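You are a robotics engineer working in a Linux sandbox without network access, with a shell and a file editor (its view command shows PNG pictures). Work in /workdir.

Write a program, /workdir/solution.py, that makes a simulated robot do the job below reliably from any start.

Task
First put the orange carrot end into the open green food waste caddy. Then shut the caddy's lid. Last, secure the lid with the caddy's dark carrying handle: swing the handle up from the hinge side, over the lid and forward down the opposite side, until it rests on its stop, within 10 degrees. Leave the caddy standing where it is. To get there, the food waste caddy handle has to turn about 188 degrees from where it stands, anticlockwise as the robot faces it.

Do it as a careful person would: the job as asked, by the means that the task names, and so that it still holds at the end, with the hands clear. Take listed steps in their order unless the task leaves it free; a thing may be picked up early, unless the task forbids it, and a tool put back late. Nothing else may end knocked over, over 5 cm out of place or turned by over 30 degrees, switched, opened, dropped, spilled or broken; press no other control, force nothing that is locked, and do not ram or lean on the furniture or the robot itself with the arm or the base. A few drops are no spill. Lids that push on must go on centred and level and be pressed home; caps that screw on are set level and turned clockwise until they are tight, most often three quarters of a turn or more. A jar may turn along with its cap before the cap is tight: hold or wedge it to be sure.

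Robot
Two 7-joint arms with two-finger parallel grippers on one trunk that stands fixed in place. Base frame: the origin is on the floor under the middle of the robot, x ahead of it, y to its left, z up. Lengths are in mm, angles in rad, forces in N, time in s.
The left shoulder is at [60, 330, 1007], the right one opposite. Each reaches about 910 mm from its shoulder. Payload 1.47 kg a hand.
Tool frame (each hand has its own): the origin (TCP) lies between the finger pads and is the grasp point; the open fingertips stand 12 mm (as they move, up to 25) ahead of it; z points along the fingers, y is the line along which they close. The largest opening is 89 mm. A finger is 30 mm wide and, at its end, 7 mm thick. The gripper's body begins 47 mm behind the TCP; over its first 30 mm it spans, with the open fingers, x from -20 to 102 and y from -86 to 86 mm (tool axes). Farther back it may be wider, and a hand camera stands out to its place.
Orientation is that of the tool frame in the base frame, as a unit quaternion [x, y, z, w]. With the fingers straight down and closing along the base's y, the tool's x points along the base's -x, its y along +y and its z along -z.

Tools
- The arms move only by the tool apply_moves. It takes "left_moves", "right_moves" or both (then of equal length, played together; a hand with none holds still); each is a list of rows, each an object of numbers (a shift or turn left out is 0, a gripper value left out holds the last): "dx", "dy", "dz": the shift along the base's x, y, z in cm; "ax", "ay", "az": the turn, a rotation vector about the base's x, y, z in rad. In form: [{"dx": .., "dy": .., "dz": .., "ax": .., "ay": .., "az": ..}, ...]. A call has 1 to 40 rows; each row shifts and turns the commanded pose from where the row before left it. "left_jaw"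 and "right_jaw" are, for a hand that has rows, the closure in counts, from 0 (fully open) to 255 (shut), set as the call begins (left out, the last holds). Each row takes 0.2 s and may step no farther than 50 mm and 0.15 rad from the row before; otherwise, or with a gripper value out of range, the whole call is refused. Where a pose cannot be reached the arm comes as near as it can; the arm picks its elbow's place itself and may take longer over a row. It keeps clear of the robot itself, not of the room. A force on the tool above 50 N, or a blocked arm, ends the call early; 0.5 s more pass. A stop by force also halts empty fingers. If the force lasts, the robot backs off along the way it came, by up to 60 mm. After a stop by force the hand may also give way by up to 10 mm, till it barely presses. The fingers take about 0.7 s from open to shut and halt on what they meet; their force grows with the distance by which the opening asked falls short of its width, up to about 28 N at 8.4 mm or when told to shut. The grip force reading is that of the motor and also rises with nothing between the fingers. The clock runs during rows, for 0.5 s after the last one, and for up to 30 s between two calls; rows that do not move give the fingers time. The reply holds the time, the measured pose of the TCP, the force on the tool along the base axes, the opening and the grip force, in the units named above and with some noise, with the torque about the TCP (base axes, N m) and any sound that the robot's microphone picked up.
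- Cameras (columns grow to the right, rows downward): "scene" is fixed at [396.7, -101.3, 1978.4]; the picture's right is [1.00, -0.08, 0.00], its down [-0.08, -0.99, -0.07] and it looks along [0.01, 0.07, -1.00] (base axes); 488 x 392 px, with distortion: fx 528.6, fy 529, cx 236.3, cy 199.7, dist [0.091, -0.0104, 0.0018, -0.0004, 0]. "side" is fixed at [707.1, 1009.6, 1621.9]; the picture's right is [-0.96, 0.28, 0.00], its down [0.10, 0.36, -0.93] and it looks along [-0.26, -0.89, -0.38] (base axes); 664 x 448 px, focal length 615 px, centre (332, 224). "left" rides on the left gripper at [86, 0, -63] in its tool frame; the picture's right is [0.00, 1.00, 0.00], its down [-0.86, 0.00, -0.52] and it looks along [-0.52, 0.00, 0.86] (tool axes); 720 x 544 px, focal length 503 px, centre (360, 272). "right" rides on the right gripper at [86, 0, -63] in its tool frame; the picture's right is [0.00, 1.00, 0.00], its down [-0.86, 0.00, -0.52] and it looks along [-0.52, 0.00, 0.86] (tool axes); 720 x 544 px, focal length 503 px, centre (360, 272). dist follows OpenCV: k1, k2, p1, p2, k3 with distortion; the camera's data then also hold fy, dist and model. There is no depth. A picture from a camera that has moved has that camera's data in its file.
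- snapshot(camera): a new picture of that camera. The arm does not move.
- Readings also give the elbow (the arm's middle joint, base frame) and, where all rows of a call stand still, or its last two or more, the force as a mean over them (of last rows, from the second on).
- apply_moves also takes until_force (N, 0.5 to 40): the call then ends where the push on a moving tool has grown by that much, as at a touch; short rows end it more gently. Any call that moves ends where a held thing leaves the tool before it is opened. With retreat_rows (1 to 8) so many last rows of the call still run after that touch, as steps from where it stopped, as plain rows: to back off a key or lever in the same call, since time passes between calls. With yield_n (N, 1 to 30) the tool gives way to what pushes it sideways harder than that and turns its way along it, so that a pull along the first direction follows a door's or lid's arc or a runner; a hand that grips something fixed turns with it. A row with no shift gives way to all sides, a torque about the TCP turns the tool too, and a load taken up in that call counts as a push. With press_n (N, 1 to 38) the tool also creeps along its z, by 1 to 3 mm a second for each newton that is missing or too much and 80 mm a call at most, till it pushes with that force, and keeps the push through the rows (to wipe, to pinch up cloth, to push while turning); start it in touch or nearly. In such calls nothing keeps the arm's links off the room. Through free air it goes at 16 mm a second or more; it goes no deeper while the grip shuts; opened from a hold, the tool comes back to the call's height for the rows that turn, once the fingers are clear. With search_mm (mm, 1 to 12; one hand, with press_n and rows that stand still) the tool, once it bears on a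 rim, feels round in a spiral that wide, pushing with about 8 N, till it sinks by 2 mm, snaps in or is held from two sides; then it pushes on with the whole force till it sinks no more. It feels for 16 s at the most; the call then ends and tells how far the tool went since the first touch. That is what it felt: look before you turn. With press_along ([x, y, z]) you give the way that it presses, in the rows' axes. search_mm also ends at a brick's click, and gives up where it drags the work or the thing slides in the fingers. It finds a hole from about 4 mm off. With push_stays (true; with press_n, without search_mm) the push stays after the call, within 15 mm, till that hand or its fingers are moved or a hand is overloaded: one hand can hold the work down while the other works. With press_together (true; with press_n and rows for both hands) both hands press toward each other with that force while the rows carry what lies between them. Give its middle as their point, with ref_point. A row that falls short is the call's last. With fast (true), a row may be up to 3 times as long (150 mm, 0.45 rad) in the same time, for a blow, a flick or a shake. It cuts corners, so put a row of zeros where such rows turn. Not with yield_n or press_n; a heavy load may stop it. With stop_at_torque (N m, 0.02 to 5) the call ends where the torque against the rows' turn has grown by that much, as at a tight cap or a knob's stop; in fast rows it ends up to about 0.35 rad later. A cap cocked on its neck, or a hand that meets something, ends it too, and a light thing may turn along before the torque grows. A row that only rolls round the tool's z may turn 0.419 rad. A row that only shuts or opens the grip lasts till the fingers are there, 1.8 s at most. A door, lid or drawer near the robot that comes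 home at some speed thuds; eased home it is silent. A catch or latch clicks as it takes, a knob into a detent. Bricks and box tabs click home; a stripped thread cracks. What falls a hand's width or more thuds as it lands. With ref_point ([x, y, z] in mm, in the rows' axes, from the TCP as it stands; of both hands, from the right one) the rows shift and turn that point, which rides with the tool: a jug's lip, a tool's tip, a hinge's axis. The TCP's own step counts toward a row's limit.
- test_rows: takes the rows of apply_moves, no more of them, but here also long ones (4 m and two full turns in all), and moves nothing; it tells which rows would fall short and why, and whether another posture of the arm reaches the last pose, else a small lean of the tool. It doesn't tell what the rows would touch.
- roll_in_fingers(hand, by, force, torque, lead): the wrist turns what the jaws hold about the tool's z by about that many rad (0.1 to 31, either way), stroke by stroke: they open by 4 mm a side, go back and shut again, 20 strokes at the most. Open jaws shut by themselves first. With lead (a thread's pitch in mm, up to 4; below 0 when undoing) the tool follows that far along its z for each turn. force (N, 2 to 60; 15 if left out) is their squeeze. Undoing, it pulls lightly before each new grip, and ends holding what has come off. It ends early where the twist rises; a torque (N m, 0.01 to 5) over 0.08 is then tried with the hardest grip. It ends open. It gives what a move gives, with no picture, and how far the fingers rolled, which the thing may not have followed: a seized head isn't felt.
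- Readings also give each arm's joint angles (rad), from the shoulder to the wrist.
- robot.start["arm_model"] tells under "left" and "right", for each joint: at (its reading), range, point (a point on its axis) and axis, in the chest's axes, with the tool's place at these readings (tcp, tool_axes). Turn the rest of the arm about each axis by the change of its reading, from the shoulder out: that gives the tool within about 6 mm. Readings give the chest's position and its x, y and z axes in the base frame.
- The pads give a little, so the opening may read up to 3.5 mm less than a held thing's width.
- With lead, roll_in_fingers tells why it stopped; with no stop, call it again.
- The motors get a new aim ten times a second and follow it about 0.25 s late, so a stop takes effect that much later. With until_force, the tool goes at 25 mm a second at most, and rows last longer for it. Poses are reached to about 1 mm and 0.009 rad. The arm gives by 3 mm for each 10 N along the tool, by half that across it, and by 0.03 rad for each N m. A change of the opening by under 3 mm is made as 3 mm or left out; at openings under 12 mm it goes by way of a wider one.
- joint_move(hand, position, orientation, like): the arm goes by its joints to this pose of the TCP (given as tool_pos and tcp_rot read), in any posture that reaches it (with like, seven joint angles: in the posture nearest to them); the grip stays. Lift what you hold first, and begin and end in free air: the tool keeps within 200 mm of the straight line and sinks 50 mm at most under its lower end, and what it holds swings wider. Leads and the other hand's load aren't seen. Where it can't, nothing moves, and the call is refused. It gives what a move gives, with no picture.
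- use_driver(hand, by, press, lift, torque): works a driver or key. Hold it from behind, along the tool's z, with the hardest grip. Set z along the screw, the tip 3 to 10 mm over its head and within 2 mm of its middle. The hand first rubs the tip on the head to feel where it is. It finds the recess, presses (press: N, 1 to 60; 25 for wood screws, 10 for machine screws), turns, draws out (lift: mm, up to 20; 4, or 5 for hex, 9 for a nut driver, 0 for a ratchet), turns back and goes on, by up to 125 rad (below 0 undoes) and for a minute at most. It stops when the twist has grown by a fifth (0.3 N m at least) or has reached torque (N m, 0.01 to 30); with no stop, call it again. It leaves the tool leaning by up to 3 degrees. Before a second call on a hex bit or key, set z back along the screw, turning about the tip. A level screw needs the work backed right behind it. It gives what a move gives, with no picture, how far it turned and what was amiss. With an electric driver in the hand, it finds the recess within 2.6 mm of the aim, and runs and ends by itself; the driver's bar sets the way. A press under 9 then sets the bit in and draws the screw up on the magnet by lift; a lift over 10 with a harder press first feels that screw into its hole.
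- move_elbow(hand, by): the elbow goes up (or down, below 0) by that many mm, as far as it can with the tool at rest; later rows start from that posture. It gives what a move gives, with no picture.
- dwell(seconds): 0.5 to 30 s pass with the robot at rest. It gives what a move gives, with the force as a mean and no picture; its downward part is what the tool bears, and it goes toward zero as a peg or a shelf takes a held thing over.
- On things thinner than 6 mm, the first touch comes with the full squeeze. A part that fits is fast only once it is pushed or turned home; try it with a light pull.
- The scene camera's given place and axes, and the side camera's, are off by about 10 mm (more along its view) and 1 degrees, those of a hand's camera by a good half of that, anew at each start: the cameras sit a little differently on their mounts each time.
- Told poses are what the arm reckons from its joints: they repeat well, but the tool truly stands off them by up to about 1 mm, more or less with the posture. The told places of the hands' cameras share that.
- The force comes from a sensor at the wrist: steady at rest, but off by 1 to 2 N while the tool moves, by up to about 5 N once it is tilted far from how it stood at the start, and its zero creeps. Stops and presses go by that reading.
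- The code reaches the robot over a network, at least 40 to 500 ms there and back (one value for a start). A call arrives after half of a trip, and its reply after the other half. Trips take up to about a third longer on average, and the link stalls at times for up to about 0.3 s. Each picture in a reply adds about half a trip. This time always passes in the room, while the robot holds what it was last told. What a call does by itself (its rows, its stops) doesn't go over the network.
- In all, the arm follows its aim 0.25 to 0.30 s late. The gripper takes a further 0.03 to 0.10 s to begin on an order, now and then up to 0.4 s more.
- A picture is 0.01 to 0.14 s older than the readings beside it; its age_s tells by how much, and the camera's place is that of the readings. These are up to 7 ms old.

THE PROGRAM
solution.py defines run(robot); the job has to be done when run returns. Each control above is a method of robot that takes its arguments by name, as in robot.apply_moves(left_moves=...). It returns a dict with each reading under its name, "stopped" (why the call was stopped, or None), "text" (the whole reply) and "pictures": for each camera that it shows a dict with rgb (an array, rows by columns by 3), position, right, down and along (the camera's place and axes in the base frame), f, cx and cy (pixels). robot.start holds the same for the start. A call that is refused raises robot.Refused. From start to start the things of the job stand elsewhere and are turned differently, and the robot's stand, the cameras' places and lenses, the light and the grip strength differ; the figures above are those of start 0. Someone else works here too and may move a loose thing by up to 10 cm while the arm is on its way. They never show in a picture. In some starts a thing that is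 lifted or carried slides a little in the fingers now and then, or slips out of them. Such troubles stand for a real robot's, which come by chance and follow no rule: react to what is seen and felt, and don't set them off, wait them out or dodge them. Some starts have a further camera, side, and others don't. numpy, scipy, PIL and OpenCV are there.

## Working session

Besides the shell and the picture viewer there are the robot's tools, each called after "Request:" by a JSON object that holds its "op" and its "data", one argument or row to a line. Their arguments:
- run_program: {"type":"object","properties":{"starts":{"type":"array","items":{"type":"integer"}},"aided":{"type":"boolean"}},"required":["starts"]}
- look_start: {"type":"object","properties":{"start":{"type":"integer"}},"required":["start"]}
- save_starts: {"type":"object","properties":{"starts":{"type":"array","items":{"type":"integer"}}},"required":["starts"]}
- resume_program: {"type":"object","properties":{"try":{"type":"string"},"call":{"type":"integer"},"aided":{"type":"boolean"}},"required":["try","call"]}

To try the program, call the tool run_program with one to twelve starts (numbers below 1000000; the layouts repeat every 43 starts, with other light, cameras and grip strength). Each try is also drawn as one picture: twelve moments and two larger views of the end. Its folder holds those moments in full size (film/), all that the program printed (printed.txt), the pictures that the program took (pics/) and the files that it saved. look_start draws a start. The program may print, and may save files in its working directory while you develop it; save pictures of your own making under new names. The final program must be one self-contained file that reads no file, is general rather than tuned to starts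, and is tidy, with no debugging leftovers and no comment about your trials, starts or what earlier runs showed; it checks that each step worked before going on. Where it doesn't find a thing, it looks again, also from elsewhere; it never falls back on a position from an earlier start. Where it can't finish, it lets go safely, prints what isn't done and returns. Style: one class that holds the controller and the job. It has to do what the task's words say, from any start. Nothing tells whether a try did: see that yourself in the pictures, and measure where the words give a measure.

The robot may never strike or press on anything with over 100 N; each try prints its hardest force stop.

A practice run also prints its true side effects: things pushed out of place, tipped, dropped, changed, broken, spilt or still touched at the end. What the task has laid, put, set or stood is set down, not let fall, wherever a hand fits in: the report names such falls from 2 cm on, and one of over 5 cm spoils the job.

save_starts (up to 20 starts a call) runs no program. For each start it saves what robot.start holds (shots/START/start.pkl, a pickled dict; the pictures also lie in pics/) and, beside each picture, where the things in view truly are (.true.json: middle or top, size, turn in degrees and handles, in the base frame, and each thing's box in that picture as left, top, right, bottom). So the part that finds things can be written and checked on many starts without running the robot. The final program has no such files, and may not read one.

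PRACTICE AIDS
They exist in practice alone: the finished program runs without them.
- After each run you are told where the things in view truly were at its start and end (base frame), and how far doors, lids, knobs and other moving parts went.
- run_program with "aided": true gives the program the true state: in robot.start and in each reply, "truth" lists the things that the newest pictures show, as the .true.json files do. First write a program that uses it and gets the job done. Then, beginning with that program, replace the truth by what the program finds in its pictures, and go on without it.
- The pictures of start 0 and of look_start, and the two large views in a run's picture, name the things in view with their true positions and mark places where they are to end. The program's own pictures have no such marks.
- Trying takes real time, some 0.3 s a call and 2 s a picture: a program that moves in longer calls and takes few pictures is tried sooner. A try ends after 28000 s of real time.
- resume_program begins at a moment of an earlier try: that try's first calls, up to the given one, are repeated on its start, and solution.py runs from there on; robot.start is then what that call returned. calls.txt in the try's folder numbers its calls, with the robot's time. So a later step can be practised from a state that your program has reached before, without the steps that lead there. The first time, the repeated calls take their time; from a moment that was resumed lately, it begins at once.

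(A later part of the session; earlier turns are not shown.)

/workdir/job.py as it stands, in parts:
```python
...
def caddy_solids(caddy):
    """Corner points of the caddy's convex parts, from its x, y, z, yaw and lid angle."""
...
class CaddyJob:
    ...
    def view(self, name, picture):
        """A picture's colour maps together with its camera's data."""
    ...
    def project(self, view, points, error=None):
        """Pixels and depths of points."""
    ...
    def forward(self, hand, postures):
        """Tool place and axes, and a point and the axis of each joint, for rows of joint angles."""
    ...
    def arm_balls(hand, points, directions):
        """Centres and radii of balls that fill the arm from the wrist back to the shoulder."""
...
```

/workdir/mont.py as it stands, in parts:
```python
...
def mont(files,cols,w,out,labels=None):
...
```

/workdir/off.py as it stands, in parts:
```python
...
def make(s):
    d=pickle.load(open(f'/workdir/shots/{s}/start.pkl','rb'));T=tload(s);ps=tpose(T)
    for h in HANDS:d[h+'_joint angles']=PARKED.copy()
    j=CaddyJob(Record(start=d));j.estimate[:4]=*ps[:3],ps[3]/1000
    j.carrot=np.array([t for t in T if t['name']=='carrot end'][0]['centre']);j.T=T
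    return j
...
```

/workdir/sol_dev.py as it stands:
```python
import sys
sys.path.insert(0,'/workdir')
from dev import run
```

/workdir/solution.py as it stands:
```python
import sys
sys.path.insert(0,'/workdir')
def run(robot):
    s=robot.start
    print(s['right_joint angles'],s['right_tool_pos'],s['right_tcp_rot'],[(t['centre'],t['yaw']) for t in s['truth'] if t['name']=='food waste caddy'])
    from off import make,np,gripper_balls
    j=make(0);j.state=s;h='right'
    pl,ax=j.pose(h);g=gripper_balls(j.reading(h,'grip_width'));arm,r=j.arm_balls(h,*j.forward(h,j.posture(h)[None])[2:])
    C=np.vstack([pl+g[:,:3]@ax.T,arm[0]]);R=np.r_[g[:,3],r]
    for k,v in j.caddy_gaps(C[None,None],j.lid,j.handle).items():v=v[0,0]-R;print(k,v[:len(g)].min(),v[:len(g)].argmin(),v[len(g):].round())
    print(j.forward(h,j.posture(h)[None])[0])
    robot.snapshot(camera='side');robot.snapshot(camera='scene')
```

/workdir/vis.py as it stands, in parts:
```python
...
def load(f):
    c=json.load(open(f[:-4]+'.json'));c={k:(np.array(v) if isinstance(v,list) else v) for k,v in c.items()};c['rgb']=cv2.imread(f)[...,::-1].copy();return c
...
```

```bash
cd /workdir && cat src/c_plan.py
```

```text
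    # ------------------------------------------------------------------ the arms' geometry

    def forward(self, hand, postures):
        """Tool place and axes, and a point and the axis of each joint, for rows of joint angles."""
        arm, count = self.arms[hand], len(postures)
        axes, shift = np.tile(np.eye(3), (count, 1, 1)), np.zeros((count, 3))
        points, directions = np.empty((2, count, 7, 3))
        for joint, (point, axis) in enumerate(zip(arm.points, arm.directions)):
            angle = (postures[:, joint] - arm.at[joint])[:, None, None]
            cross = np.cross(np.eye(3), axis)
            points[:, joint], directions[:, joint] = axes @ point + shift, axes @ axis
            axes = axes @ (np.eye(3) + np.sin(angle) * cross + (1 - np.cos(angle)) * (cross @ cross))
            shift = points[:, joint] - axes @ point
        return axes @ arm.tcp + shift, axes @ arm.axes, points, directions

    def follow(self, hand, postures, place, axes, rounds):
        """Postures reached on the way to these poses by the least turning of the joints."""
        low, high = self.arms[hand].range.T
        for _ in range(rounds):
            at, at_axes, points, directions = self.forward(hand, postures)
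            error = np.c_[(place - at) / 300, turn_from_to(at_axes, axes)]
            effect = np.concatenate([np.cross(directions, at[:, None] - points) / 300, directions], 2)
            normal = np.swapaxes(effect, 1, 2) @ effect + 2e-4 * np.eye(6)
            step = (effect @ np.linalg.solve(normal, error[..., None]))[..., 0]
            step /= np.maximum(1, np.abs(step).max(1, keepdims=True) / 0.5)
            postures = np.clip(postures + step, low, high)
        return postures

    @staticmethod
    def arm_balls(hand, points, directions):
        """Centres and radii of balls that fill the arm from the wrist back to the shoulder."""
        shoulder, upper, elbow, wrist, flange = (points[..., i, :] for i in (1, 2, 3, 5, 6))
        mirror = 1 if hand == "left" else -1
        across, back, out, behind = (mirror * directions[..., i, :] for i in (3, 4, 5, 6))
        corner = flange + 97 * behind
        balls = [(corner, 48), ((corner + wrist) / 2, 48), (wrist - 15 * out, 48), (wrist + 50 * out, 48)]
        balls += [(wrist + along * back + aside * out, 43) for along, aside in
                  ((55, 70), (100, 45), (145, 5), (195, 0), (245, 0), (295, 0))]
        balls += [(elbow + side * across, 60) for side in (-40, 40)]
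        balls += [((elbow + wrist + 295 * back) / 2, 60), ((shoulder + upper) / 2, 65)]
        return np.stack([centre for centre, _ in balls], -2), np.array([r for _, r in balls], float)

    def robot_capsules(self, hand, other_posture):
        """The mast, both arms' feet and the other arm."""
        tcp, _, points, _ = (value[0] for value in self.forward(OTHER[hand], other_posture[None]))
        capsules = MAST + [(points[1], points[3], 95), (points[3], points[5], 95), (points[6], tcp, 95)]
        capsules += [(arm.points[1] - 270 * UP, arm.points[1], 80) for arm in self.arms.values()]
        return [(np.array(a, float), np.array(b, float), radius) for a, b, radius in capsules]

    # ------------------------------------------------------------------ planning

    def caddy_gaps(self, centres, lid, handle):
        """Distances of points from the tub, the lid, the handle and the counter."""
        x, y, z = np.moveaxis(((centres - self.origin) @ self.axes).astype(np.float32), -1, 0)
        rise = np.clip(z / RIM_UNDER_Z, 0, 1)
        wall = outside_outline(x, y, [a + (b - a) * rise for a, b in zip(BASE, WALL_TOP)])
        tub = np.minimum(outside_box(np.abs(wall + WALL_THICKNESS / 2) - WALL_THICKNESS / 2, z - RIM_Z),
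                         outside_box(np.abs(wall - 2.2) - 5.2, np.abs(z - RIM_Z + 4.5) - 4.5))

        def about(pivot, angle):
            cos, sin = np.float32(np.cos(angle))[..., None], np.float32(np.sin(angle))[..., None]
            u, v = x - float(pivot[0]), z - float(pivot[2])
            return u * cos + v * sin, v * cos - u * sin

        radial, normal = about(LID_PIVOT, lid)
        plate = np.minimum(outside_outline(radial - LID_MIDDLE, y, LID),
                           outside_outline(radial - LID_MIDDLE, y, TAB))
        lid_gap = outside_box(plate, np.maximum(LID_FACES[0] - normal, normal - LID_FACES[1]))
        radial, normal = about(HANDLE_PIVOT, handle)
        strap = np.maximum(np.abs(outside_outline(radial, y, HANDLE)) - STRAP[0], -8 - radial)
        return dict(tub=tub, lid=lid_gap, handle=outside_box(strap, np.abs(normal) - STRAP[1]),
                    counter=z - np.float32(FLOOR_Z) * (wall < 0))

    def trespass(self, centres, radii):
        """How deep balls reach into the space beyond the work, where other things may stand."""
        flat, front = centres * [1, 1, 0], np.array([150.0, 0, 0])
        lanes = [(self.origin, 205)] + ([] if self.carrot is None else [(self.carrot, 75)])
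        beyond = centres[..., 0] - 300
        for middle, radius in lanes:
            for side in (-200, 200):
                lane = outside_capsule(flat, front + side * ASIDE, middle * [1, 1, 0], radius)
                beyond = np.minimum(beyond, lane)
        return np.maximum(0, np.minimum(beyond, self.origin[2] + CLUTTER_HEIGHT - centres[..., 2]) + radii)

    def crowding(self, hand, path, points, directions):
        """For each pose: 1 where the arm would touch something, 0 where it just keeps its gaps."""
        steps = path.place.shape[1]
        balls = np.array([gripper_balls(w) for w in np.broadcast_to(path.opening, steps)])
        gripper = path.place[:, :, None] + balls[..., :3] @ np.swapaxes(path.axes, -1, -2)
        arm, arm_radii = self.arm_balls(hand, points, directions)
        centres = np.concatenate([gripper, arm], 2)
        radii = np.r_[balls[0, :, 3], arm_radii].astype(np.float32)
        wanted = np.r_[balls[0, :, 4], np.full(len(arm_radii), 18)].astype(np.float32) + path.caution
        gaps = self.caddy_gaps(centres, path.lid, path.handle)
        for part, when in path.touches.items():
            gaps[part][:, when, :FINGER_BALLS] = 1e3
        crowding = 1 - ((np.minimum.reduce(list(gaps.values())) - radii) / wanted).min(2)
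        if path.grip is not None:
            gaps = self.caddy_gaps((path.place + path.axes @ path.grip.place)[:, :, None], path.lid, path.handle)
            gap = np.minimum.reduce([gaps[part][..., 0] for part in ("tub", "lid", "handle")]) - 21
            crowding = np.maximum(crowding, 1 - gap / (5 + path.caution))

        outer = np.array([(0, 0, 0, 40), (92, 0, -85, 25), (0, 0, -90, 75), (0, 0, -190, 50)], float)
        hand_centres = path.place[:, :, None] + outer[:, :3] @ np.swapaxes(path.axes, -1, -2)
        coarse, coarse_radii = np.concatenate([hand_centres, arm], 2), np.r_[outer[:, 3], arm_radii]
        gap = np.minimum(coarse - ROOM_LOW, ROOM_HIGH - coarse).min(-1)
        for capsule in self.robot_capsules(hand, path.other):
            gap[..., :-1] = np.minimum(gap[..., :-1], outside_capsule(coarse[:, :, :-1], *capsule))
        own = points[:, :, None]
        gap[..., :8] = np.minimum(gap[..., :8], outside_capsule(coarse[:, :, :8], own[..., 1, :], own[..., 2, :], 60))
        gap[..., :3] = np.minimum(gap[..., :3], outside_capsule(coarse[:, :, :3], arm[:, :, 5:6], arm[:, :, 9:10], 45))
        crowding = np.maximum(crowding, 1 - (gap - coarse_radii).min(2) / 25)

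        trespass = self.trespass(centres[:, :, FINGER_BALLS::2], radii[FINGER_BALLS::2]).max(2)
        if path.avoid is not None:
            gap = length(coarse - path.avoid) - coarse_radii - 21
            crowding = np.maximum(crowding, 1 - gap.min(2) / 15)
        return crowding, trespass

    def path(self, place, axes, opening, **details):
        """Rows of tool poses, one row for each candidate, and what surrounds them on the way."""
        usual = dict(lid=self.lid, handle=self.handle, grip=self.grip, avoid=self.carrot,
                     other=PARKED, touches={}, caution=0, cost=0)
        return Record(place=place, axes=axes, opening=opening, **{**usual, **details})

    def judge(self, hand, path, postures):
        """The cost of each candidate and its fault, which is under 1 if it can be done."""
        count, steps = postures.shape[:2]
        at, at_axes, points, directions = (
            value.reshape((count, steps) + value.shape[1:])
            for value in self.forward(hand, postures.reshape(-1, 7)))
        miss = length(at - path.place) + 300 * length(turn_from_to(at_axes, path.axes))
        low, high = self.arms[hand].easy_range.T
        strain = 1 - np.minimum(postures - low, high - postures).min(2) / 0.15
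        crowding, trespass = self.crowding(hand, path, points, directions)
        fault = np.maximum.reduce([miss / 4, 2 * strain, 2 * crowding]).max(1)
        comfort = (np.maximum(0, crowding + 1.5) ** 2).mean(1) + (np.maximum(0, strain + 1) ** 2).mean(1)
        cost = 12 * np.log1p(np.maximum(0, fault - 0.2)) + 0.3 * np.minimum(comfort, 20)
        return cost + trespass.max(1) / 25 + path.cost, fault

    def rehearse(self, hand, path, postures, rounds=5):
        """The postures, cost and fault of paths that are followed from the given postures."""
        trail = []
        for step in range(path.place.shape[1]):
            postures = self.follow(hand, postures, path.place[:, step], path.axes[:, step],
                                   2 if step else rounds)
            trail.append(postures)
        trail = np.stack(trail, 1)
        cost, fault = self.judge(hand, path, trail)
        travel = np.abs(np.diff(trail, axis=1)).max(2)
        jerk = travel.max(1, initial=0)
        return trail, cost + 0.1 * travel.sum(1) + 4 * np.maximum(0, jerk - 0.35), np.maximum(fault, jerk / 0.7)

    def evolve(self, population, spread, score, generations):
        """The best member, with its cost and fault, of a population improved by selection."""
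        members, cost, fault = score(population, True)
        for progress in np.arange(generations) / generations:
            best = np.argsort(cost)[:int(80 - 65 * progress)]
            parents, a, b = members[self.random.choice(best, (3, 160))]
            leaders = members[self.random.choice(best[:len(best) // 4], 160)]
            size = self.random.uniform(0.1, 1, (160, 1)) * 0.04 ** progress
            changed = self.random.random(parents.shape) < 0.5
            children = parents + changed * size * spread * self.random.normal(size=parents.shape)
            for drift in (a - b, leaders - parents):
                akin = length((drift / (spread + 1e-9))[:, :7]) < 5
                children += (akin * self.random.uniform(0, 0.9, 160))[:, None] * drift
            members, cost, fault = (np.concatenate([old[best], new]) for old, new in
                                    zip((members, cost, fault), score(children, False)))
        best = np.argmin(cost)
        return members[best], cost[best], fault[best]

    def plan(self, hand, shape, bounds, generations=24):
        """Search the bounded parameters of a path's shape, and the posture to begin it in."""
        low, high = np.array(bounds, float).T
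        now = self.posture(hand)

        def score(members, fresh):
            values = np.clip(members[:, 7:], low, high)
            trail, cost, fault = self.rehearse(hand, shape(values), members[:, :7], 18 if fresh else 5)
            return np.c_[trail[:, 0], values], cost + 0.08 * length(trail[:, 0] - now), fault

        seeds = self.random.normal([0.4, 0.1, 0, 1.3, 0, 1.2, 0], [0.7, 0.6, 0.7, 0.3, 1, 0.5, 1.5], (700, 7))
        seeds[:100] = now
        population = np.c_[seeds, self.random.uniform(low, high, (len(seeds), len(low)))]
        best, cost, fault = self.evolve(population, np.r_[np.full(7, 0.4), (high - low) / 5], score, generations)
        return Record(hand=hand, shape=shape, bounds=bounds, posture=best[:7], values=best[7:],
                      cost=cost, fault=fault)

    def best_plan(self, hands, shape, bounds, tries=3, generations=24):
        """The cheapest of several searches, which end early once a plan is good."""
        plans = []
        for attempt in range(tries):
            plans += [self.plan(hand, shape, bounds, generations) for hand in hands]
            best = min(plans, key=lambda plan: plan.cost)
            if best.fault < 0.6 and best.cost < 2 + 1.5 * attempt:
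                break
        return best

    def adapt(self, plan):
        """The planned path, fitted to the arm's true posture and the latest look; None if it fails."""
        low, high = np.array(plan.bounds, float).T
        now, (place, axes) = self.posture(plan.hand), self.pose(plan.hand)

        def score(members, _):
            values = np.clip(members, low, high)
            path = plan.shape(values)
            _, cost, fault = self.rehearse(plan.hand, path, np.tile(now, (len(values), 1)))
            jump = length(path.place[:, 0] - place) + 150 * length(turn_from_to(axes, path.axes[:, 0]))
            return values, cost + (jump / 50) ** 2, np.maximum(fault, jump / 70)

        spread = (high - low) / 40
        population = plan.values + spread * self.random.normal(size=(160, len(low))) * np.linspace(0, 1, 160)[:, None]
        values, _, fault = self.evolve(population, spread, score, 10)
        path = plan.shape(values[None])
        return Record(hand=plan.hand, place=path.place[0], axes=path.axes[0]) if fault < 1.1 else None

    def plan_way(self, hand, goal):
        """Postures that lead through free air from the arm's present posture to the goal."""
        now, t = self.posture(hand), np.linspace(0, 1, 25)
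        low, high = self.arms[hand].easy_range.T
        bends = np.sin(np.pi * np.outer(t, [1, 2, 3]))

        def postures_of(members):
            trail = now + np.outer(t, goal - now) + bends @ members.reshape(-1, 3, 7)
            return np.clip(trail, np.minimum(low + 0.15, np.minimum(now, goal)),
                           np.maximum(high - 0.15, np.maximum(now, goal)))

        def score(members, _):
            trail = postures_of(members)
            place, axes, points, directions = (value.reshape(trail.shape[:2] + value.shape[1:])
                                               for value in self.forward(hand, trail.reshape(-1, 7)))
            path = self.path(place, axes, self.reading(hand, "grip_width"), caution=25,
                             other=self.posture(OTHER[hand]))
            crowding, trespass = self.crowding(hand, path, points, directions)
            allowed = np.maximum(np.maximum(crowding[:, :1] - 4 * t, crowding[:, -1:] - 4 * (1 - t)), 0)
            fault = ((crowding - allowed) / np.maximum(0.1, 1 - allowed)).max(1) * 2
            way = length(np.diff(trail, axis=1)).sum(1) + length(np.diff(place, axis=1)).sum(1) / 400
            cost = 12 * np.log1p(np.maximum(0, fault)) + 0.3 * way + trespass.sum(1) / 100
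            return members, cost, fault

        straight = np.zeros((1, 21))
        if score(straight, True)[1][0] < 0.3 * length(goal - now) + 1:
            return postures_of(straight)[0]
        spread = np.outer([0.5, 0.2, 0.1], [1, 1, 1, 1, 1, 1, 0.5]).ravel()
        population = spread * self.random.normal(size=(300, 21)) * self.random.random((300, 1)) * 1.5
        best, _, fault = self.evolve(population, spread / 2, score, 12)
        return postures_of(best[None])[0] if fault < 1.3 else None

    # ------------------------------------------------------------------ the shapes of the paths

    def view_path(self, values, target, unlike=()):
        """One pose whose camera faces the target, turned well away from the given tool axes."""
        azimuth, elevation, distance, roll = values.T
        along = -vectors(np.cos(azimuth) * np.cos(elevation), np.sin(azimuth) * np.cos(elevation),
                         np.sin(elevation))
        level = tool_axes(along, vectors(np.cos(azimuth), np.sin(azimuth), -1))
        axes = level @ turn(roll[:, None] * UP) @ CAMERA_AXES
        place = placed(target - distance[:, None] * along, axes, CAMERA_PLACE)
        cost = sum(2 * np.maximum(0, 1.3 - length(turn_from_to(axes, other))) +
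                   4 * np.maximum(0, 0.8 - length((axes - other) @ CAMERA_AXES[2])) for other in unlike)
        return self.path(place[:, None], axes[:, None], FULL_OPENING, caution=25, cost=cost)

    def pick_path(self, values):
        """Down onto the carrot end with the fingers level beside it, and up again."""
        heading, pitch, rise = values.T
        axes = leaning(heading, pitch * np.cos(heading), pitch * np.sin(heading))
        tip = fingertip(CARROT_WIDTH)
        place = placed(self.carrot, axes, vectors(9 * np.clip(pitch / 0.7, -1, 1), 0, tip - 9))
        place[:, 2] = self.origin[2] + 3.5 + tip * np.cos(pitch) + 15 * np.abs(np.sin(pitch))
        away = unit(rise[:, None] * UP - (1 - rise[:, None]) * axes[..., 2])
        distance = np.array([100, 60, 30, 0, 0, 30, 60, 100.0])
        return self.path(place[:, None] + distance[:, None] * away[:, None], axes[:, None].repeat(8, 1),
                         [PICK_OPENING] * 4 + [CARROT_WIDTH] * 4, touches={"counter": slice(None)},
                         avoid=None, cost=1.5 * pitch ** 2)

    def put_path(self, values):
        """The held carrot end from above the rim down to the caddy's floor, or as near as can be."""
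        t, lift = np.linspace(0, 1, 12), values[:, 0]
        bends = values[:, 6:].reshape(-1, 2, 5) ** 3 * [90, 90, 0.7, 0.7, 0.6]
        course = values[:, None, 1:6] + blend(np.pad(bends, ((0, 0), (0, 1), (0, 0))), t)
        x, y, lean_x, lean_y, heading = np.moveaxis(course, -1, 0)
        axes = leaning(heading, lean_x, lean_y)
        grip = self.grip or Record(place=16 * UP, upright=-UP)
        upward = axes[:, -1, 2]
        tilt = np.abs(upward @ grip.upright)
        carrot = (CARROT_HEIGHT * tilt + CARROT_WIDTH * np.sqrt(np.maximum(0, 1 - tilt ** 2))) / 2
        corners = vectors([[-15], [15]], [-25, 25], fingertip(CARROT_WIDTH)).reshape(4, 3) - grip.place
        lowest = (FLOOR_Z + 3 + lift + np.maximum(carrot, -(upward @ corners.T).min(1)))[:, None]
        above = (RIM_Z + 65 - lowest) * (1 - t)
        centre = vectors(x - 0.7 * above * values[:, 3:4], y - 0.7 * above * values[:, 4:5], lowest + above)
        return self.path(self.origin + placed(centre, axes, grip.place) @ self.axes.T, self.axes @ axes,
                         RELEASE_OPENING, touches={"counter": slice(None)}, grip=grip, avoid=None,
                         cost=lift / 25 + 6 * np.clip(lift / 8 - 1, 0, 1))

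    def cage_path(self, values, part):
        """Open fingers astride a corner of the lid or the handle lead it round its pivot."""
        side, flip = np.where(values[:, :2] < 0, -1.0, 1.0).T[:, :, None, None]
        slack, last = values[:, 2:3], values[:, 3:4]
        t = np.r_[0, 0, 0, 0, np.linspace(0, 1, part.steps), 1, 1, 1, 1]
        angle = getattr(self, part.name) * (1 - t) + last * t
        radial, tangent = swung(angle)
        sideways, dive = np.moveaxis(blend(values[:, 4:].reshape(-1, 3, 2), t), -1, 0)[..., None]
        dive = np.clip(dive, -0.87, 0.87)
        inward = -np.cos(sideways) * radial - np.sin(sideways) * side * ASIDE
        axes = tool_axes(np.cos(dive) * inward + np.sin(dive) * tangent, flip * tangent)
        corner = part.pivot + part.corner[0] * radial + part.corner[1] * side * ASIDE + part.corner[2] * tangent
        free = np.r_[np.ones(4), np.zeros(part.steps), np.full(4, part.rests)]
        bearing = np.clip((angle - part.balance) / (15 * DEGREE), -1, 1) * (CAGE_OPENING / 2 - 8 - slack * free)
        back = np.r_[70, 40, 18, np.zeros(part.steps + 2), 18, 40, 70]
        place = placed(corner, axes, vectors(0, bearing * flip[..., 0], fingertip(CAGE_OPENING) - 12 + back))
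        return self.path(self.origin + place @ self.axes.T, self.axes @ axes, CAGE_OPENING,
                         touches={part.name: free == 0}, **{part.name: angle},
                         cost=4 * (last[:, 0] - part.last[0]) + (dive[..., 0] ** 4).max(1))

    def press_path(self, values):
        """Shut fingertips down onto the lid near its catch, inside the caddy's footprint."""
        heading, pitch, aside = values.T
        axes = leaning(heading, pitch * np.cos(heading), pitch * np.sin(heading))
        spot = self.origin + vectors(60, aside, LID_PIVOT[2] + LID_FACES[1]) @ self.axes.T
        place = placed(spot, axes, vectors(15 * np.clip(pitch / 0.05, -1, 1), 0, fingertip(0)))
        return self.path(place[:, None] + np.outer([70, 40, 0], UP), axes[:, None].repeat(3, 1), 0,
                         touches={"lid": [2]}, cost=2 * pitch ** 2 + (aside / 60) ** 2)
```

```bash
cd /workdir && cat src/d_job.py; cat dev.py
```

```text
    # ------------------------------------------------------------------ moving

    def set_opening(self, hand, opening):
        jaw = round(255 * (1 - opening / FULL_OPENING))
        self.state = self.robot.apply_moves(**{f"{hand}_moves": [{"dx": 0.0}] * 5, f"{hand}_jaw": jaw})

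    def holds_carrot(self, hand):
        return 0.5 * CARROT_HEIGHT < self.reading(hand, "grip_width") < 1.35 * CARROT_WIDTH

    def move(self, hand, places, axes, pace=12, guard=12):
        """Lead the tool through poses; True if it arrives without meeting anything."""
        rows, (place, facing) = [], self.pose(hand)
        for next_place, next_facing in zip(places, axes):
            shift, twist = next_place - place, turn_from_to(facing, next_facing)
            count = int(max(length(shift) / pace, length(twist) / 0.1)) + 1
            row = dict(zip(("dx", "dy", "dz", "ax", "ay", "az"), (np.r_[shift / 10, twist] / count).tolist()))
            rows, place, facing = rows + [row] * count, next_place, next_facing
        for first in range(0, len(rows), 40):
            self.state = self.robot.apply_moves(**{f"{hand}_moves": rows[first:first + 40]}, until_force=guard)
            if self.state["stopped"]:
                return False
        return length(self.pose(hand)[0] - place) < 6

    def trace(self, path, steps, **how):
        return self.move(path.hand, path.place[steps], path.axes[steps], **how)

    def back_out(self, path, before=None):
        """Go back to a path's beginning along the part of it that has been done."""
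        reached = np.argmin(length(path.place[:before] - self.pose(path.hand)[0]))
        self.trace(path, slice(max(reached - 1, 0), None, -1), guard=25)

    def travel(self, hand, goal):
        """Take the arm to a posture by short moves of its joints; False if it does not get there."""
        for _ in range(4):
            way = self.plan_way(hand, goal)
            if way is not None and self.hop_along(hand, way):
                return True
            if self.grip and not self.holds_carrot(hand):
                break
        return False

    def hop_along(self, hand, way):
        weights, done = np.array([1, 1, 1, 1, 0.7, 0.7, 0.5]), 0
        while done < len(way) - 1:
            for end in range(len(way) - 1, done, -1):
                bow = way[done:end + 1] - np.linspace(way[done], way[end], end + 1 - done)
                if np.abs((way[end] - way[done]) * weights).max() < 0.55 and np.abs(bow * weights).max() < 0.03:
                    break
            place, axes, _, _ = self.forward(hand, way[end][None])
            try:
                self.state = self.robot.joint_move(
                    hand=hand, position=place[0].tolist(), like=way[end].tolist(),
                    orientation=Rotation.from_matrix(axes[0]).as_quat().tolist())
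            except self.robot.Refused:
                return False
            if self.state["stopped"] or np.abs(self.posture(hand) - way[end]).max() > 0.35:
                return False
            done = end
        return True

    def park(self, hand):
        if np.abs(self.posture(hand) - PARKED).max() > 0.35 and not self.travel(hand, PARKED):
            raise RuntimeError(f"the {hand} arm finds no way to its parking place")

    def look(self, hand=None, lid=None):
        """Take pictures with the fixed cameras and one hand's, and update the caddy from them."""
        self.state = self.robot.dwell(seconds=0.5)
        names = self.fixed_cameras + ([hand] if hand else [])
        self.views = [self.view(name, self.robot.snapshot(camera=name)["pictures"][name]) for name in names]
        return self.find_caddy(lid)

    def look_from(self, hand, target, elevation, distance, unlike=(), azimuth=ANY_TURN):
        """Carry a hand's camera to where it faces the target, and look."""
        plan = self.best_plan([hand], lambda values: self.view_path(values, target, unlike),
                              [azimuth, elevation, distance, ANY_TURN], tries=1)
        if plan.fault > 1:
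            return False
        self.park(OTHER[hand])
        return self.travel(hand, plan.posture) and self.look(hand)

    def survey(self, hand):
        """View the caddy from several sides until its place and this camera's mount are well known."""
        if hand in self.surveyed:
            return
        used = []
        for _ in range(6):
            if self.look_from(hand, self.origin + 170 * UP, (0.5, 1.45), (400, 520), used):
                used.append(self.pose(hand)[1])
            if len(used) >= 3 and np.diag(self.covariance)[:3].max() < 1.3 ** 2:
                break
        if len(used) < 2:
            raise RuntimeError("the caddy cannot be seen well enough from the hand")
        self.surveyed.add(hand)

    def line_up(self, plan, opening=None, check=lambda: True):
        """Go to a plan's first pose and look again; the path as it then should be, or None."""
        if plan.fault > 1.1:
            return None
        self.park(OTHER[plan.hand])
        if opening is not None:
            self.set_opening(plan.hand, opening)
        if not self.travel(plan.hand, plan.posture):
            return None
        return self.adapt(plan) if self.look(plan.hand) and check() else None

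    # ------------------------------------------------------------------ the job

    def begin(self):
        """Find the caddy, in the first pictures or else from other places, and clear the arms."""
        self.views = [self.view(name, picture) for name, picture in self.robot.start["pictures"].items()]
        found = self.find_caddy()
        for hand in HANDS:
            self.park(hand)
        found = found or self.look()
        for hand, aside in (("left", 0), ("right", -250), ("left", 250)):
            found = found or self.look_from(hand, self.origin + aside * ASIDE + 150 * UP, (0.7, 1.1), (600, 750))
        if not found:
            raise RuntimeError("the caddy is not to be seen")

    def see_carrot(self):
        place = self.spot_carrot()
        self.carrot = self.carrot if place is None else place
        return place is not None

    def seek_carrot(self):
        """Look for the carrot end from place after place; False if it turns out to be in the caddy."""
        spots = [] if self.carrot is None else [self.carrot]
        spots += [self.origin] + [self.origin + 270 * vectors(np.cos(angle), np.sin(angle), 0)
                                  for angle in np.radians([90, 40, 140, -90, -150, -30])]
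        if not self.see_carrot() and not self.carrot_in_caddy():
            for spot in spots:
                hand = "left" if spot[1] > -150 else "right"
                self.look_from(hand, spot, (1.15, 1.55) if spot is spots[-7] else (0.8, 1.5), (380, 520))
                if self.carrot_in_caddy() or self.see_carrot():
                    break
            else:
                raise RuntimeError("the carrot end is not to be seen")
        return not self.carrot_in_caddy()

    def plan_put(self, hands):
        """The way into the caddy that gets lowest: to its floor wherever the arm can."""
        for lift, tries in (((0, 0), 10), ((0, 45), 4), ((45, 200), 2)):
            plan = self.best_plan(hands, self.put_path, [lift] + PUT_BOUNDS, tries, 60)
            if plan.fault < 0.9:
                break
        plan.bounds = [(0, 200)] + PUT_BOUNDS
        return plan

    def pick_carrot(self, hand):
        path = self.line_up(self.best_plan([hand], self.pick_path, PICK_BOUNDS), PICK_OPENING, self.see_carrot)
        if path is None:
            return False
        if self.trace(path, slice(0, 4), guard=8):
            self.set_opening(hand, 0)
            place, axes = self.pose(hand)
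            if self.holds_carrot(hand) and self.trace(path, slice(4, None)) and self.holds_carrot(hand):
                self.grip = Record(place=(self.carrot - place) @ axes, upright=UP @ axes, hand=hand, source=self.carrot)
                return True
        self.set_opening(hand, PICK_OPENING)
        self.back_out(path, 4)
        return False

    def put_carrot(self, plan):
        """Lower the held carrot end into the caddy and let go of it there."""
        hand = plan.hand
        for attempt in range(3):
            path = self.line_up(self.plan_put([hand]) if attempt else plan)
            if path is not None and self.holds_carrot(hand):
                self.trace(path, slice(None), guard=8)
                if length(self.pose(hand)[0] - path.place[-1]) < 20 and self.holds_carrot(hand):
                    self.set_opening(hand, self.reading(hand, "grip_width") + RELEASE_OPENING - CARROT_WIDTH)
                    self.grip = None
                self.back_out(path)
            if self.grip is None or not self.holds_carrot(hand):
                self.grip = None
                return
        raise RuntimeError("the hand finds no way into the caddy")

    def bin_carrot(self):
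        for _ in range(7):
            if not self.seek_carrot():
                self.carrot = None
                return
            hands = [hand for hand in HANDS if self.plan(hand, self.pick_path, PICK_BOUNDS).cost < 9]
            put = self.plan_put(hands or ["left"])
            self.survey(put.hand)
            if self.pick_carrot(put.hand):
                self.put_carrot(put)
            self.look(put.hand)
        raise RuntimeError("the carrot end does not come to lie in the caddy")

    def swing(self, part):
        """Lead the lid or the handle round its pivot; the hand that did it, or None."""
        plan = self.best_plan(HANDS, lambda values: self.cage_path(values, part),
                              [(-1, 1), (-1, 1), (5, 18), part.last] + CAGE_KNOTS, 4, 36)
        path = self.line_up(plan, CAGE_OPENING)
        if path is None:
            return None
        if not self.trace(path, slice(None), pace=10):
            self.back_out(path)
        return path.hand

    def press_lid(self):
        """Press on the lid, harder by degrees, until its catch takes; True if it does."""
        path = self.line_up(self.best_plan(HANDS, self.press_path, PRESS_BOUNDS), 0)
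        if path is None:
            return False
        clicked = False
        if self.move(path.hand, [path.place[0], path.place[-1] + 15 * UP], path.axes[:2], guard=8):
            for force in (10, 16, 22, 28, 33, 38):
                self.state = self.robot.apply_moves(**{f"{path.hand}_moves": [{"dx": 0.0}] * 8},
                                                    press_n=force, press_along=[0, 0, -1])
                clicked = "click" in self.state["text"]
                if clicked or self.state["stopped"]:
                    break
        self.trace(path, [0], guard=25)
        return self.look(path.hand, lid=0) and self.lid < (2 if clicked else 1) * DEGREE

    def shut_lid(self):
        for _ in range(6):
            if self.lid > 12 * DEGREE:
                hand = self.swing(LID_SWING)
                self.look(hand, lid=2 * DEGREE if hand else None)
            elif self.press_lid():
                return
        raise RuntimeError("the lid does not latch")

    def see_handle(self, hand):
        """Measure the handle's angle, from more places if need be."""
        used = []
        self.look(hand)
        for _ in range(4):
            angle = self.measure_handle()
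            if angle is not None:
                self.handle = np.clip(angle, HANDLE_STOP, HANDLE_BACK)
                return
            self.look_from(hand, self.origin + 150 * UP, (0.5, 1.0), (300, 450), used)
            used.append(self.pose(hand)[1])
        raise RuntimeError("the handle is not to be seen")

    def swing_handle(self):
        for _ in range(5):
            hand = self.swing(HANDLE_SWING)
            if hand:
                self.see_handle(hand)
            if self.handle < HANDLE_STOP + 6 * DEGREE:
                return
        raise RuntimeError("the handle does not reach its stop")

    def withdraw(self):
        """Set back what is still held and take both hands clear."""
        if self.grip:
            hand, self.carrot = self.grip.hand, self.grip.source
            path = self.line_up(self.best_plan([hand], self.pick_path, PICK_BOUNDS))
            if path is not None:
                self.trace(path, slice(0, 4), guard=6)
                self.set_opening(hand, PICK_OPENING)
                self.grip = None
                self.back_out(path, 4)
        for hand in HANDS:
            self.park(hand)

    def run(self):
        steps = [("find the caddy", self.begin), ("put the carrot end into the caddy", self.bin_carrot),
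                 ("shut the lid", self.shut_lid), ("swing the handle onto its stop", self.swing_handle)]
        try:
            while steps:
                steps[0][1]()
                print("Done:", steps.pop(0)[0])
        except (RuntimeError, self.robot.Refused) as trouble:
            print(f"Stopped, as {trouble}. Not done:", "; ".join(name for name, _ in steps))
        try:
            self.withdraw()
        except (RuntimeError, self.robot.Refused) as trouble:
            print(f"The hands are not parked, as {trouble}.")


def run(robot):
    CaddyJob(robot).run()
import sys,time,pickle,os
sys.path.insert(0,'/workdir')
import numpy as np, job
from job import *
np.set_printoptions(precision=2,suppress=True,linewidth=220)
def tr(rep,n):
    T=rep.get('truth');T=T['things'] if isinstance(T,dict) else T
    return next((t for t in T or [] if t['name']==n),None)
class Dev(CaddyJob):
    pass
def wrap(name,show):
    f=getattr(CaddyJob,name)
    def g(self,*a,**k):
        t=time.process_time();r=f(self,*a,**k)
        try:m=show(self,r,*a,**k)
        except Exception as e:m=repr(e)
        if m is not None:print(f"[{self.state['clock']:6.1f}] {name} {m} ({time.process_time()-t:.1f}s)",flush=True)
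        return r
    setattr(Dev,name,g)
def seen(s,r,*a,**k):
    m=f"{a} {r} o {s.origin} yaw {np.degrees(s.estimate[3]):.1f} lid {np.degrees(s.estimate[4]):.1f} sd {np.sqrt(np.diag(s.covariance)[:3])}"
    c=tr(s.state,'food waste caddy')
    if c:m+=f" | T {c['centre']} yaw {c['yaw']} lid {(tr(s.state,'food waste caddy lid') or {}).get('now')} h {(tr(s.state,'food waste caddy handle') or {}).get('now')}"
    return m
wrap('look',seen)
wrap('best_plan',lambda s,r,hands,shape,*a,**k:f"{shape.__name__} {r.hand} cost {r.cost:.1f} fault {r.fault:.2f} v {r.values[:6]} q {r.posture}")
wrap('adapt',lambda s,r,p:'ok' if r else 'FAILED')
wrap('hop_along',lambda s,r,h,w:f"{h} {r} dq {np.abs(s.posture(h)-w[-1]).max():.2f} "+('' if r else f"STOP {s.state['stopped']}"))
wrap('plan_way',lambda s,r,h,g:'NO WAY' if r is None else None)
wrap('move',lambda s,r,h,p,*a,**k:f"{h} {r} miss {s.pose(h)[0]-p[-1]} F {s.reading(h,'ft_force')} w {s.reading(h,'grip_width')} stop {s.state['stopped']} {[l for l in s.state['text'].splitlines() if 'heard' in l]}")
wrap('spot_carrot',lambda s,r:f"{r} | T {(tr(s.state,'carrot end') or {}).get('centre')}")
wrap('measure_handle',lambda s,r:f"{r and np.degrees(r)}")
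wrap('carrot_in_caddy',lambda s,r:r or None)
wrap('press_lid',lambda s,r:r)
class Spy:
    def __init__(s,r):s.r=r;s.start=r.start;s.Refused=r.Refused;s.log=[];s.last=r.start;s.job=None
    def __getattr__(s,n):
        f=getattr(s.r,n)
        def g(**k):
            try:r=f(**k)
            except s.Refused as e:print('   REFUSED',n,e);raise
            j=s.job;s.log.append((n,k,{a:b for a,b in r.items() if a!='pictures'},j.estimate.copy(),j.handle))
            if n=='snapshot':return r
            h=[l for l in r['text'].splitlines() if 'heard' in l]
            if h or 'press_n' in k:print('   ',len(s.log),n,k.get('press_n',''),h,*([r[x+'_tool_pos'][2] for x in HANDS if x+'_moves' in k]+[r[x+'_ft_force'] for x in HANDS if x+'_moves' in k]))
            for nm in('food waste caddy','carrot end'):
                a,b=tr(s.last,nm),tr(r,nm)
                if a and b and (length(np.array(a['centre'])-b['centre'])>1.5 or nm[0]=='f' and abs(a['yaw']-b['yaw'])>1.5) and (nm[0]=='f' or not j.grip and min(r[x+'_finger_force'] for x in HANDS)>=0 and not any(25<r[x+'_grip_width']<45 for x in HANDS)):print('   MOVED',len(s.log),n,nm,a['centre'],a['yaw'],'->',b['centre'],b['yaw'])
            if n=='joint_move':
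                hd=k['hand'];Q=np.linspace(s.last[hd+'_joint angles'],r[hd+'_joint angles'],8);p,R,P,A=(v[None] for v in j.forward(hd,Q))
                c=j.crowding(hd,j.path(p,R,r[hd+'_grip_width'],other=np.array(r[OTHER[hd]+'_joint angles'])),P,A)[0][0];dq=np.abs(Q[-1]-k['like']).max()
                if c.max()>0 or dq>.12:print('   HOP',len(s.log),'crowd',c,'dq',round(dq,2))
            s.last=r
            return r
        return g
def run(robot):
    s=Spy(robot);s.job=Dev(s)
    try:s.job.run()
    finally:pickle.dump(({k:v for k,v in robot.start.items() if k!='pictures'},s.log),open('log.pkl','wb'))
```

```bash
cd /workdir && cp sol_dev.py solution.py && ls runs && ls runs/018_start0 runs/018_start0/pics && cat runs/018_start0/printed.txt | tail -30; cat mont.py; cat off.py; cat balls.py
```

```text
003_start0
004_start0
005_start0
006_start0
007_start0
008_start0
009_start0
010_start0
011_start0
012_start0
013_start0
014_start0
015_start0
016_start0
017_start0
018_start0
runs/018_start0:
calls.txt
film
film.png
pics
printed.txt
solution.py

runs/018_start0/pics:
043_side.json
043_side.png
044_scene.json
044_scene.png
[0.674, 0.583, 0.194, 1.353, -0.164, 1.243, -1.1] [496.2, 113.4, 928.7] [0.544, 0.839, -0.015, 0.022] [([508.0, -59.0, 994.0], 168.0)]
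tub 24.83092498779297 33 [ 66.  48.  43.  43.  79.  83.  99. 121. 149. 183. 189. 162. 165. 249.]
lid 208.0835418701172 33 [232. 199. 170. 150. 109.  84.  67.  45.  35.  51. 104.  58.  49. 203.]
handle 102.5828857421875 33 [147. 119.  97.  86. 102. 105. 119. 142. 166. 192. 179. 150. 164. 213.]
counter 9.009410858154297 16 [226. 227. 228. 227. 252. 266. 284. 301. 318. 336. 267. 259. 291. 164.]
[[495.33 113.77 927.87]]
import sys,cv2,numpy as np
def mont(files,cols,w,out,labels=None):
    ims=[]
    for i,f in enumerate(files):
        im=cv2.imread(f) if isinstance(f,str) else f
        if im is None: im=np.zeros((100,100,3),np.uint8)
        h=int(im.shape[0]*w/im.shape[1]); im=cv2.resize(im,(w,h),interpolation=cv2.INTER_AREA if w<im.shape[1] else cv2.INTER_CUBIC)
        if labels: cv2.putText(im,str(labels[i]),(5,18),0,0.6,(0,255,255),2)
        ims.append(im)
    H=max(i.shape[0] for i in ims)
    ims=[np.pad(i,((0,H-i.shape[0]),(0,0),(0,0))) for i in ims]
    while len(ims)%cols: ims.append(np.zeros_like(ims[0]))
    cv2.imwrite(out,np.vstack([np.hstack(ims[i:i+cols]) for i in range(0,len(ims),cols)]))
if __name__=='__main__':
    mont(sys.argv[4:],int(sys.argv[2]),int(sys.argv[3]),sys.argv[1],[f[-22:] for f in sys.argv[4:]])
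import os;os.environ['OMP_NUM_THREADS']=os.environ['OPENBLAS_NUM_THREADS']='1'
import sys,time,pickle,json,glob,numpy as np
from job import *
from shape import tpose,tload
np.set_printoptions(precision=2,suppress=True,linewidth=220)
def make(s):
    d=pickle.load(open(f'/workdir/shots/{s}/start.pkl','rb'));T=tload(s);ps=tpose(T)
    for h in HANDS:d[h+'_joint angles']=PARKED.copy()
    j=CaddyJob(Record(start=d));j.estimate[:4]=*ps[:3],ps[3]/1000
    j.carrot=np.array([t for t in T if t['name']=='carrot end'][0]['centre']);j.T=T
    return j
def cb(part):return [(-1,1),(-1,1),(5,18),part.last]+CAGE_KNOTS
def one(s):
    j=make(s);o=[f'{s} {j.origin[:2]} yaw {np.degrees(np.arctan2(j.axes[1,0],j.axes[0,0])):.0f}']
    for name in sys.argv[1].split(','):
        j.estimate[4]=LID_OPEN if name in('pick','put','lid') else 0.
        sh,b={'pick':(j.pick_path,PICK_BOUNDS),'put':(j.put_path,PUT_BOUNDS),'lid':(lambda v:j.cage_path(v,LID_SWING),cb(LID_SWING)),
          'handle':(lambda v:j.cage_path(v,HANDLE_SWING),cb(HANDLE_SWING)),'press':(j.press_path,PRESS_BOUNDS)}[name]
        if name not in('pick','put'):j.carrot=None
        for h in HANDS:
            t=time.time();p=j.plan(h,sh,b)
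            o.append(f'{name} {h[0]} c{p.cost:5.1f} f{p.fault:5.2f} '+(f'v{p.values[0,dict(pick=1,put=0,lid=3,handle=1,press=1)[name]]:6.2f}')+f' {time.time()-t:.0f}s')
    return ' | '.join(o)
if __name__=='__main__':
    from multiprocessing import Pool
    S=eval(sys.argv[2]) if len(sys.argv)>2 else range(30)
    with Pool(2) as p:
        for r in p.imap(one,S):print(r,flush=True)
from job import *
import pickle,glob,sys,vis
from mont import mont
def replay(run):
    st,log=pickle.load(open(f'runs/{run}/log.pkl','rb'));files=sorted(glob.glob(f'runs/{run}/pics/*.png'))
    names={f.split('_')[-1][:-4] for f in files};st['pictures']={n:0 for n in('scene','side','left','right') if n in names or n in HANDS}
    j=CaddyJob(Record(start=st));files=[f for f in files if not f.split('/')[-1].startswith('000')];k=0
    for i,(n,a,r,est,h) in enumerate(log):
        if n!='snapshot':j.state=r;continue
        j.estimate=next((l[3] for l in log[i:] if l[0]!='snapshot'),est)
        yield j,i+1,a['camera'],vis.load(files[k]);k+=1
if __name__=='__main__':
    ims=[]
    for j,i,n,p in replay(sys.argv[1]):
        if n in HANDS or i not in eval(sys.argv[2]):continue
        v=j.view(n,p);im=cv2.resize(p['rgb'][...,::-1],None,fx=2,fy=2,interpolation=cv2.INTER_CUBIC);m=np.zeros(im.shape[:2],np.uint8)
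        for h in HANDS:
            pl,ax=j.pose(h);g=gripper_balls(j.reading(h,'grip_width'));arm,r=j.arm_balls(h,*j.forward(h,j.posture(h)[None])[2:])
            u,d=j.project(v,np.vstack([pl+g[:,:3]@ax.T,arm[0]]))
            for a,b,c in zip(u,d,np.r_[g[:,3],r]):cv2.circle(m,(2*a+.5).astype(int).tolist(),int(2*c*v.focal[0]/b),1,-1)
        cv2.drawContours(im,cv2.findContours(m,cv2.RETR_LIST,cv2.CHAIN_APPROX_NONE)[0],-1,(255,0,255),1);ims.append(im)
    mont(ims,2,900,'view/a.png')
```

```bash
cd /workdir && cat runs/018_start0/solution.py; python -c "
import cv2
a=cv2.imread('runs/018_start0/pics/043_side.png');b=cv2.imread('runs/018_start0/pics/044_scene.png')
from mont import mont
mont([a,b],2,1000,'view/a.png')"; grep -n MOVED -B6 -A3 runs/014_start0/printed.txt; cat runs/014_start0/calls.txt | sed -n 36,48p
```

```text
import sys
sys.path.insert(0,'/workdir')
def run(robot):
    s=robot.start
    print(s['right_joint angles'],s['right_tool_pos'],s['right_tcp_rot'],[(t['centre'],t['yaw']) for t in s['truth'] if t['name']=='food waste caddy'])
    from off import make,np,gripper_balls
    j=make(0);j.state=s;h='right'
    pl,ax=j.pose(h);g=gripper_balls(j.reading(h,'grip_width'));arm,r=j.arm_balls(h,*j.forward(h,j.posture(h)[None])[2:])
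    C=np.vstack([pl+g[:,:3]@ax.T,arm[0]]);R=np.r_[g[:,3],r]
    for k,v in j.caddy_gaps(C[None,None],j.lid,j.handle).items():v=v[0,0]-R;print(k,v[:len(g)].min(),v[:len(g)].argmin(),v[len(g):].round())
    print(j.forward(h,j.posture(h)[None])[0])
    robot.snapshot(camera='side');robot.snapshot(camera='scene')
36 71.4 s joint_move
37 72.8 s joint_move
38 74.3 s joint_move
39 75.7 s joint_move
40 76.8 s joint_move
41 78.0 s dwell
42 78.1 s snapshot
43 78.3 s snapshot
44 78.5 s snapshot
45 90.3 s apply_moves
46 92.2 s apply_moves
47 102.4 s apply_moves
48 103.6 s dwell
```

View /workdir/view/a.png

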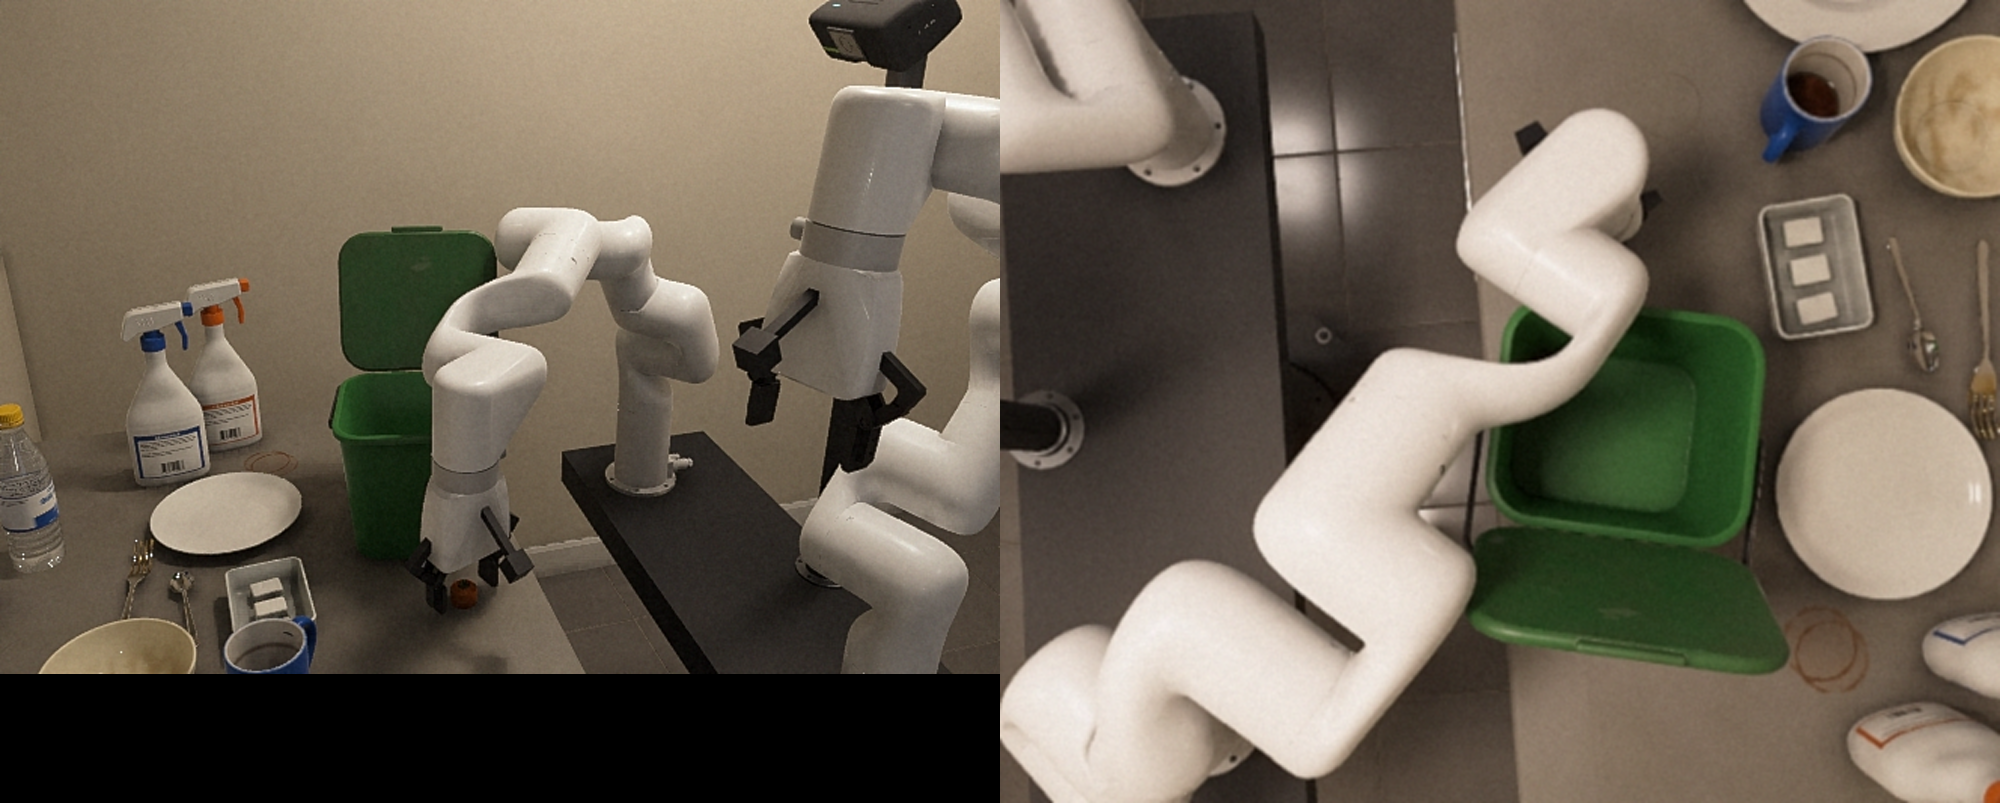

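```bash
cd /workdir && cat > t.py <<'E'
from off import *
import vis,cv2
from mont import mont
j=make(0);h='right'
print([ (t['centre'],t['yaw']) for t in j.T if t['name']=='food waste caddy'], j.estimate[:5])
q=np.array([0.674, 0.583, 0.194, 1.353, -0.164, 1.243, -1.1])
p,R,P,A=j.forward(h,q[None]);print(P[0],A[0])
arm,r=j.arm_balls(h,P,A)
ims=[]
for n,f in(('side','043_side'),('scene','044_scene')):
    pic=vis.load(f'runs/018_start0/pics/{f}.png');v=j.view(n,pic)
    im=cv2.resize(pic['rgb'][...,::-1],None,fx=3,fy=3,interpolation=cv2.INTER_CUBIC)
    u,d=j.project(v,arm[0])
    for a,b,c in zip(u,d,r):cv2.circle(im,(3*a+1).astype(int).tolist(),int(3*c*v.focal[0]/b),(255,0,255),1)
    for s in caddy_solids(j.estimate[:5]):
        u,d=j.project(v,s);cv2.polylines(im,[cv2.convexHull(np.int32(3*u+1))],True,(0,255,255),1)
    ims.append(im)
mont(ims,2,1100,'view/a.png')
E
python t.py
```

```text
[([499.0, -57.0, 994.0], 161.0), ([499.0, -57.0, 994.0], 161.0), ([499.0, -57.0, 994.0], 161.0), ([499.0, -57.0, 994.0], 161.0)] [499.   -57.   900.     1.24   1.88]
[[  60.   -330.   1006.7 ]
 [  60.   -330.   1006.7 ]
 [ 186.01 -229.29 1251.3 ]
 [ 213.28 -194.58 1222.96]
 [ 442.82   67.14 1176.36]
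 [ 442.82   67.14 1176.36]
 [ 492.41  121.42 1077.45]] [[ 0.    0.    1.  ]
 [-0.62  0.78  0.  ]
 [ 0.43  0.34  0.83]
 [-0.74  0.67  0.11]
 [ 0.6   0.72 -0.35]
 [-0.78  0.63 -0.05]
 [ 0.02 -0.05 -1.  ]]
```

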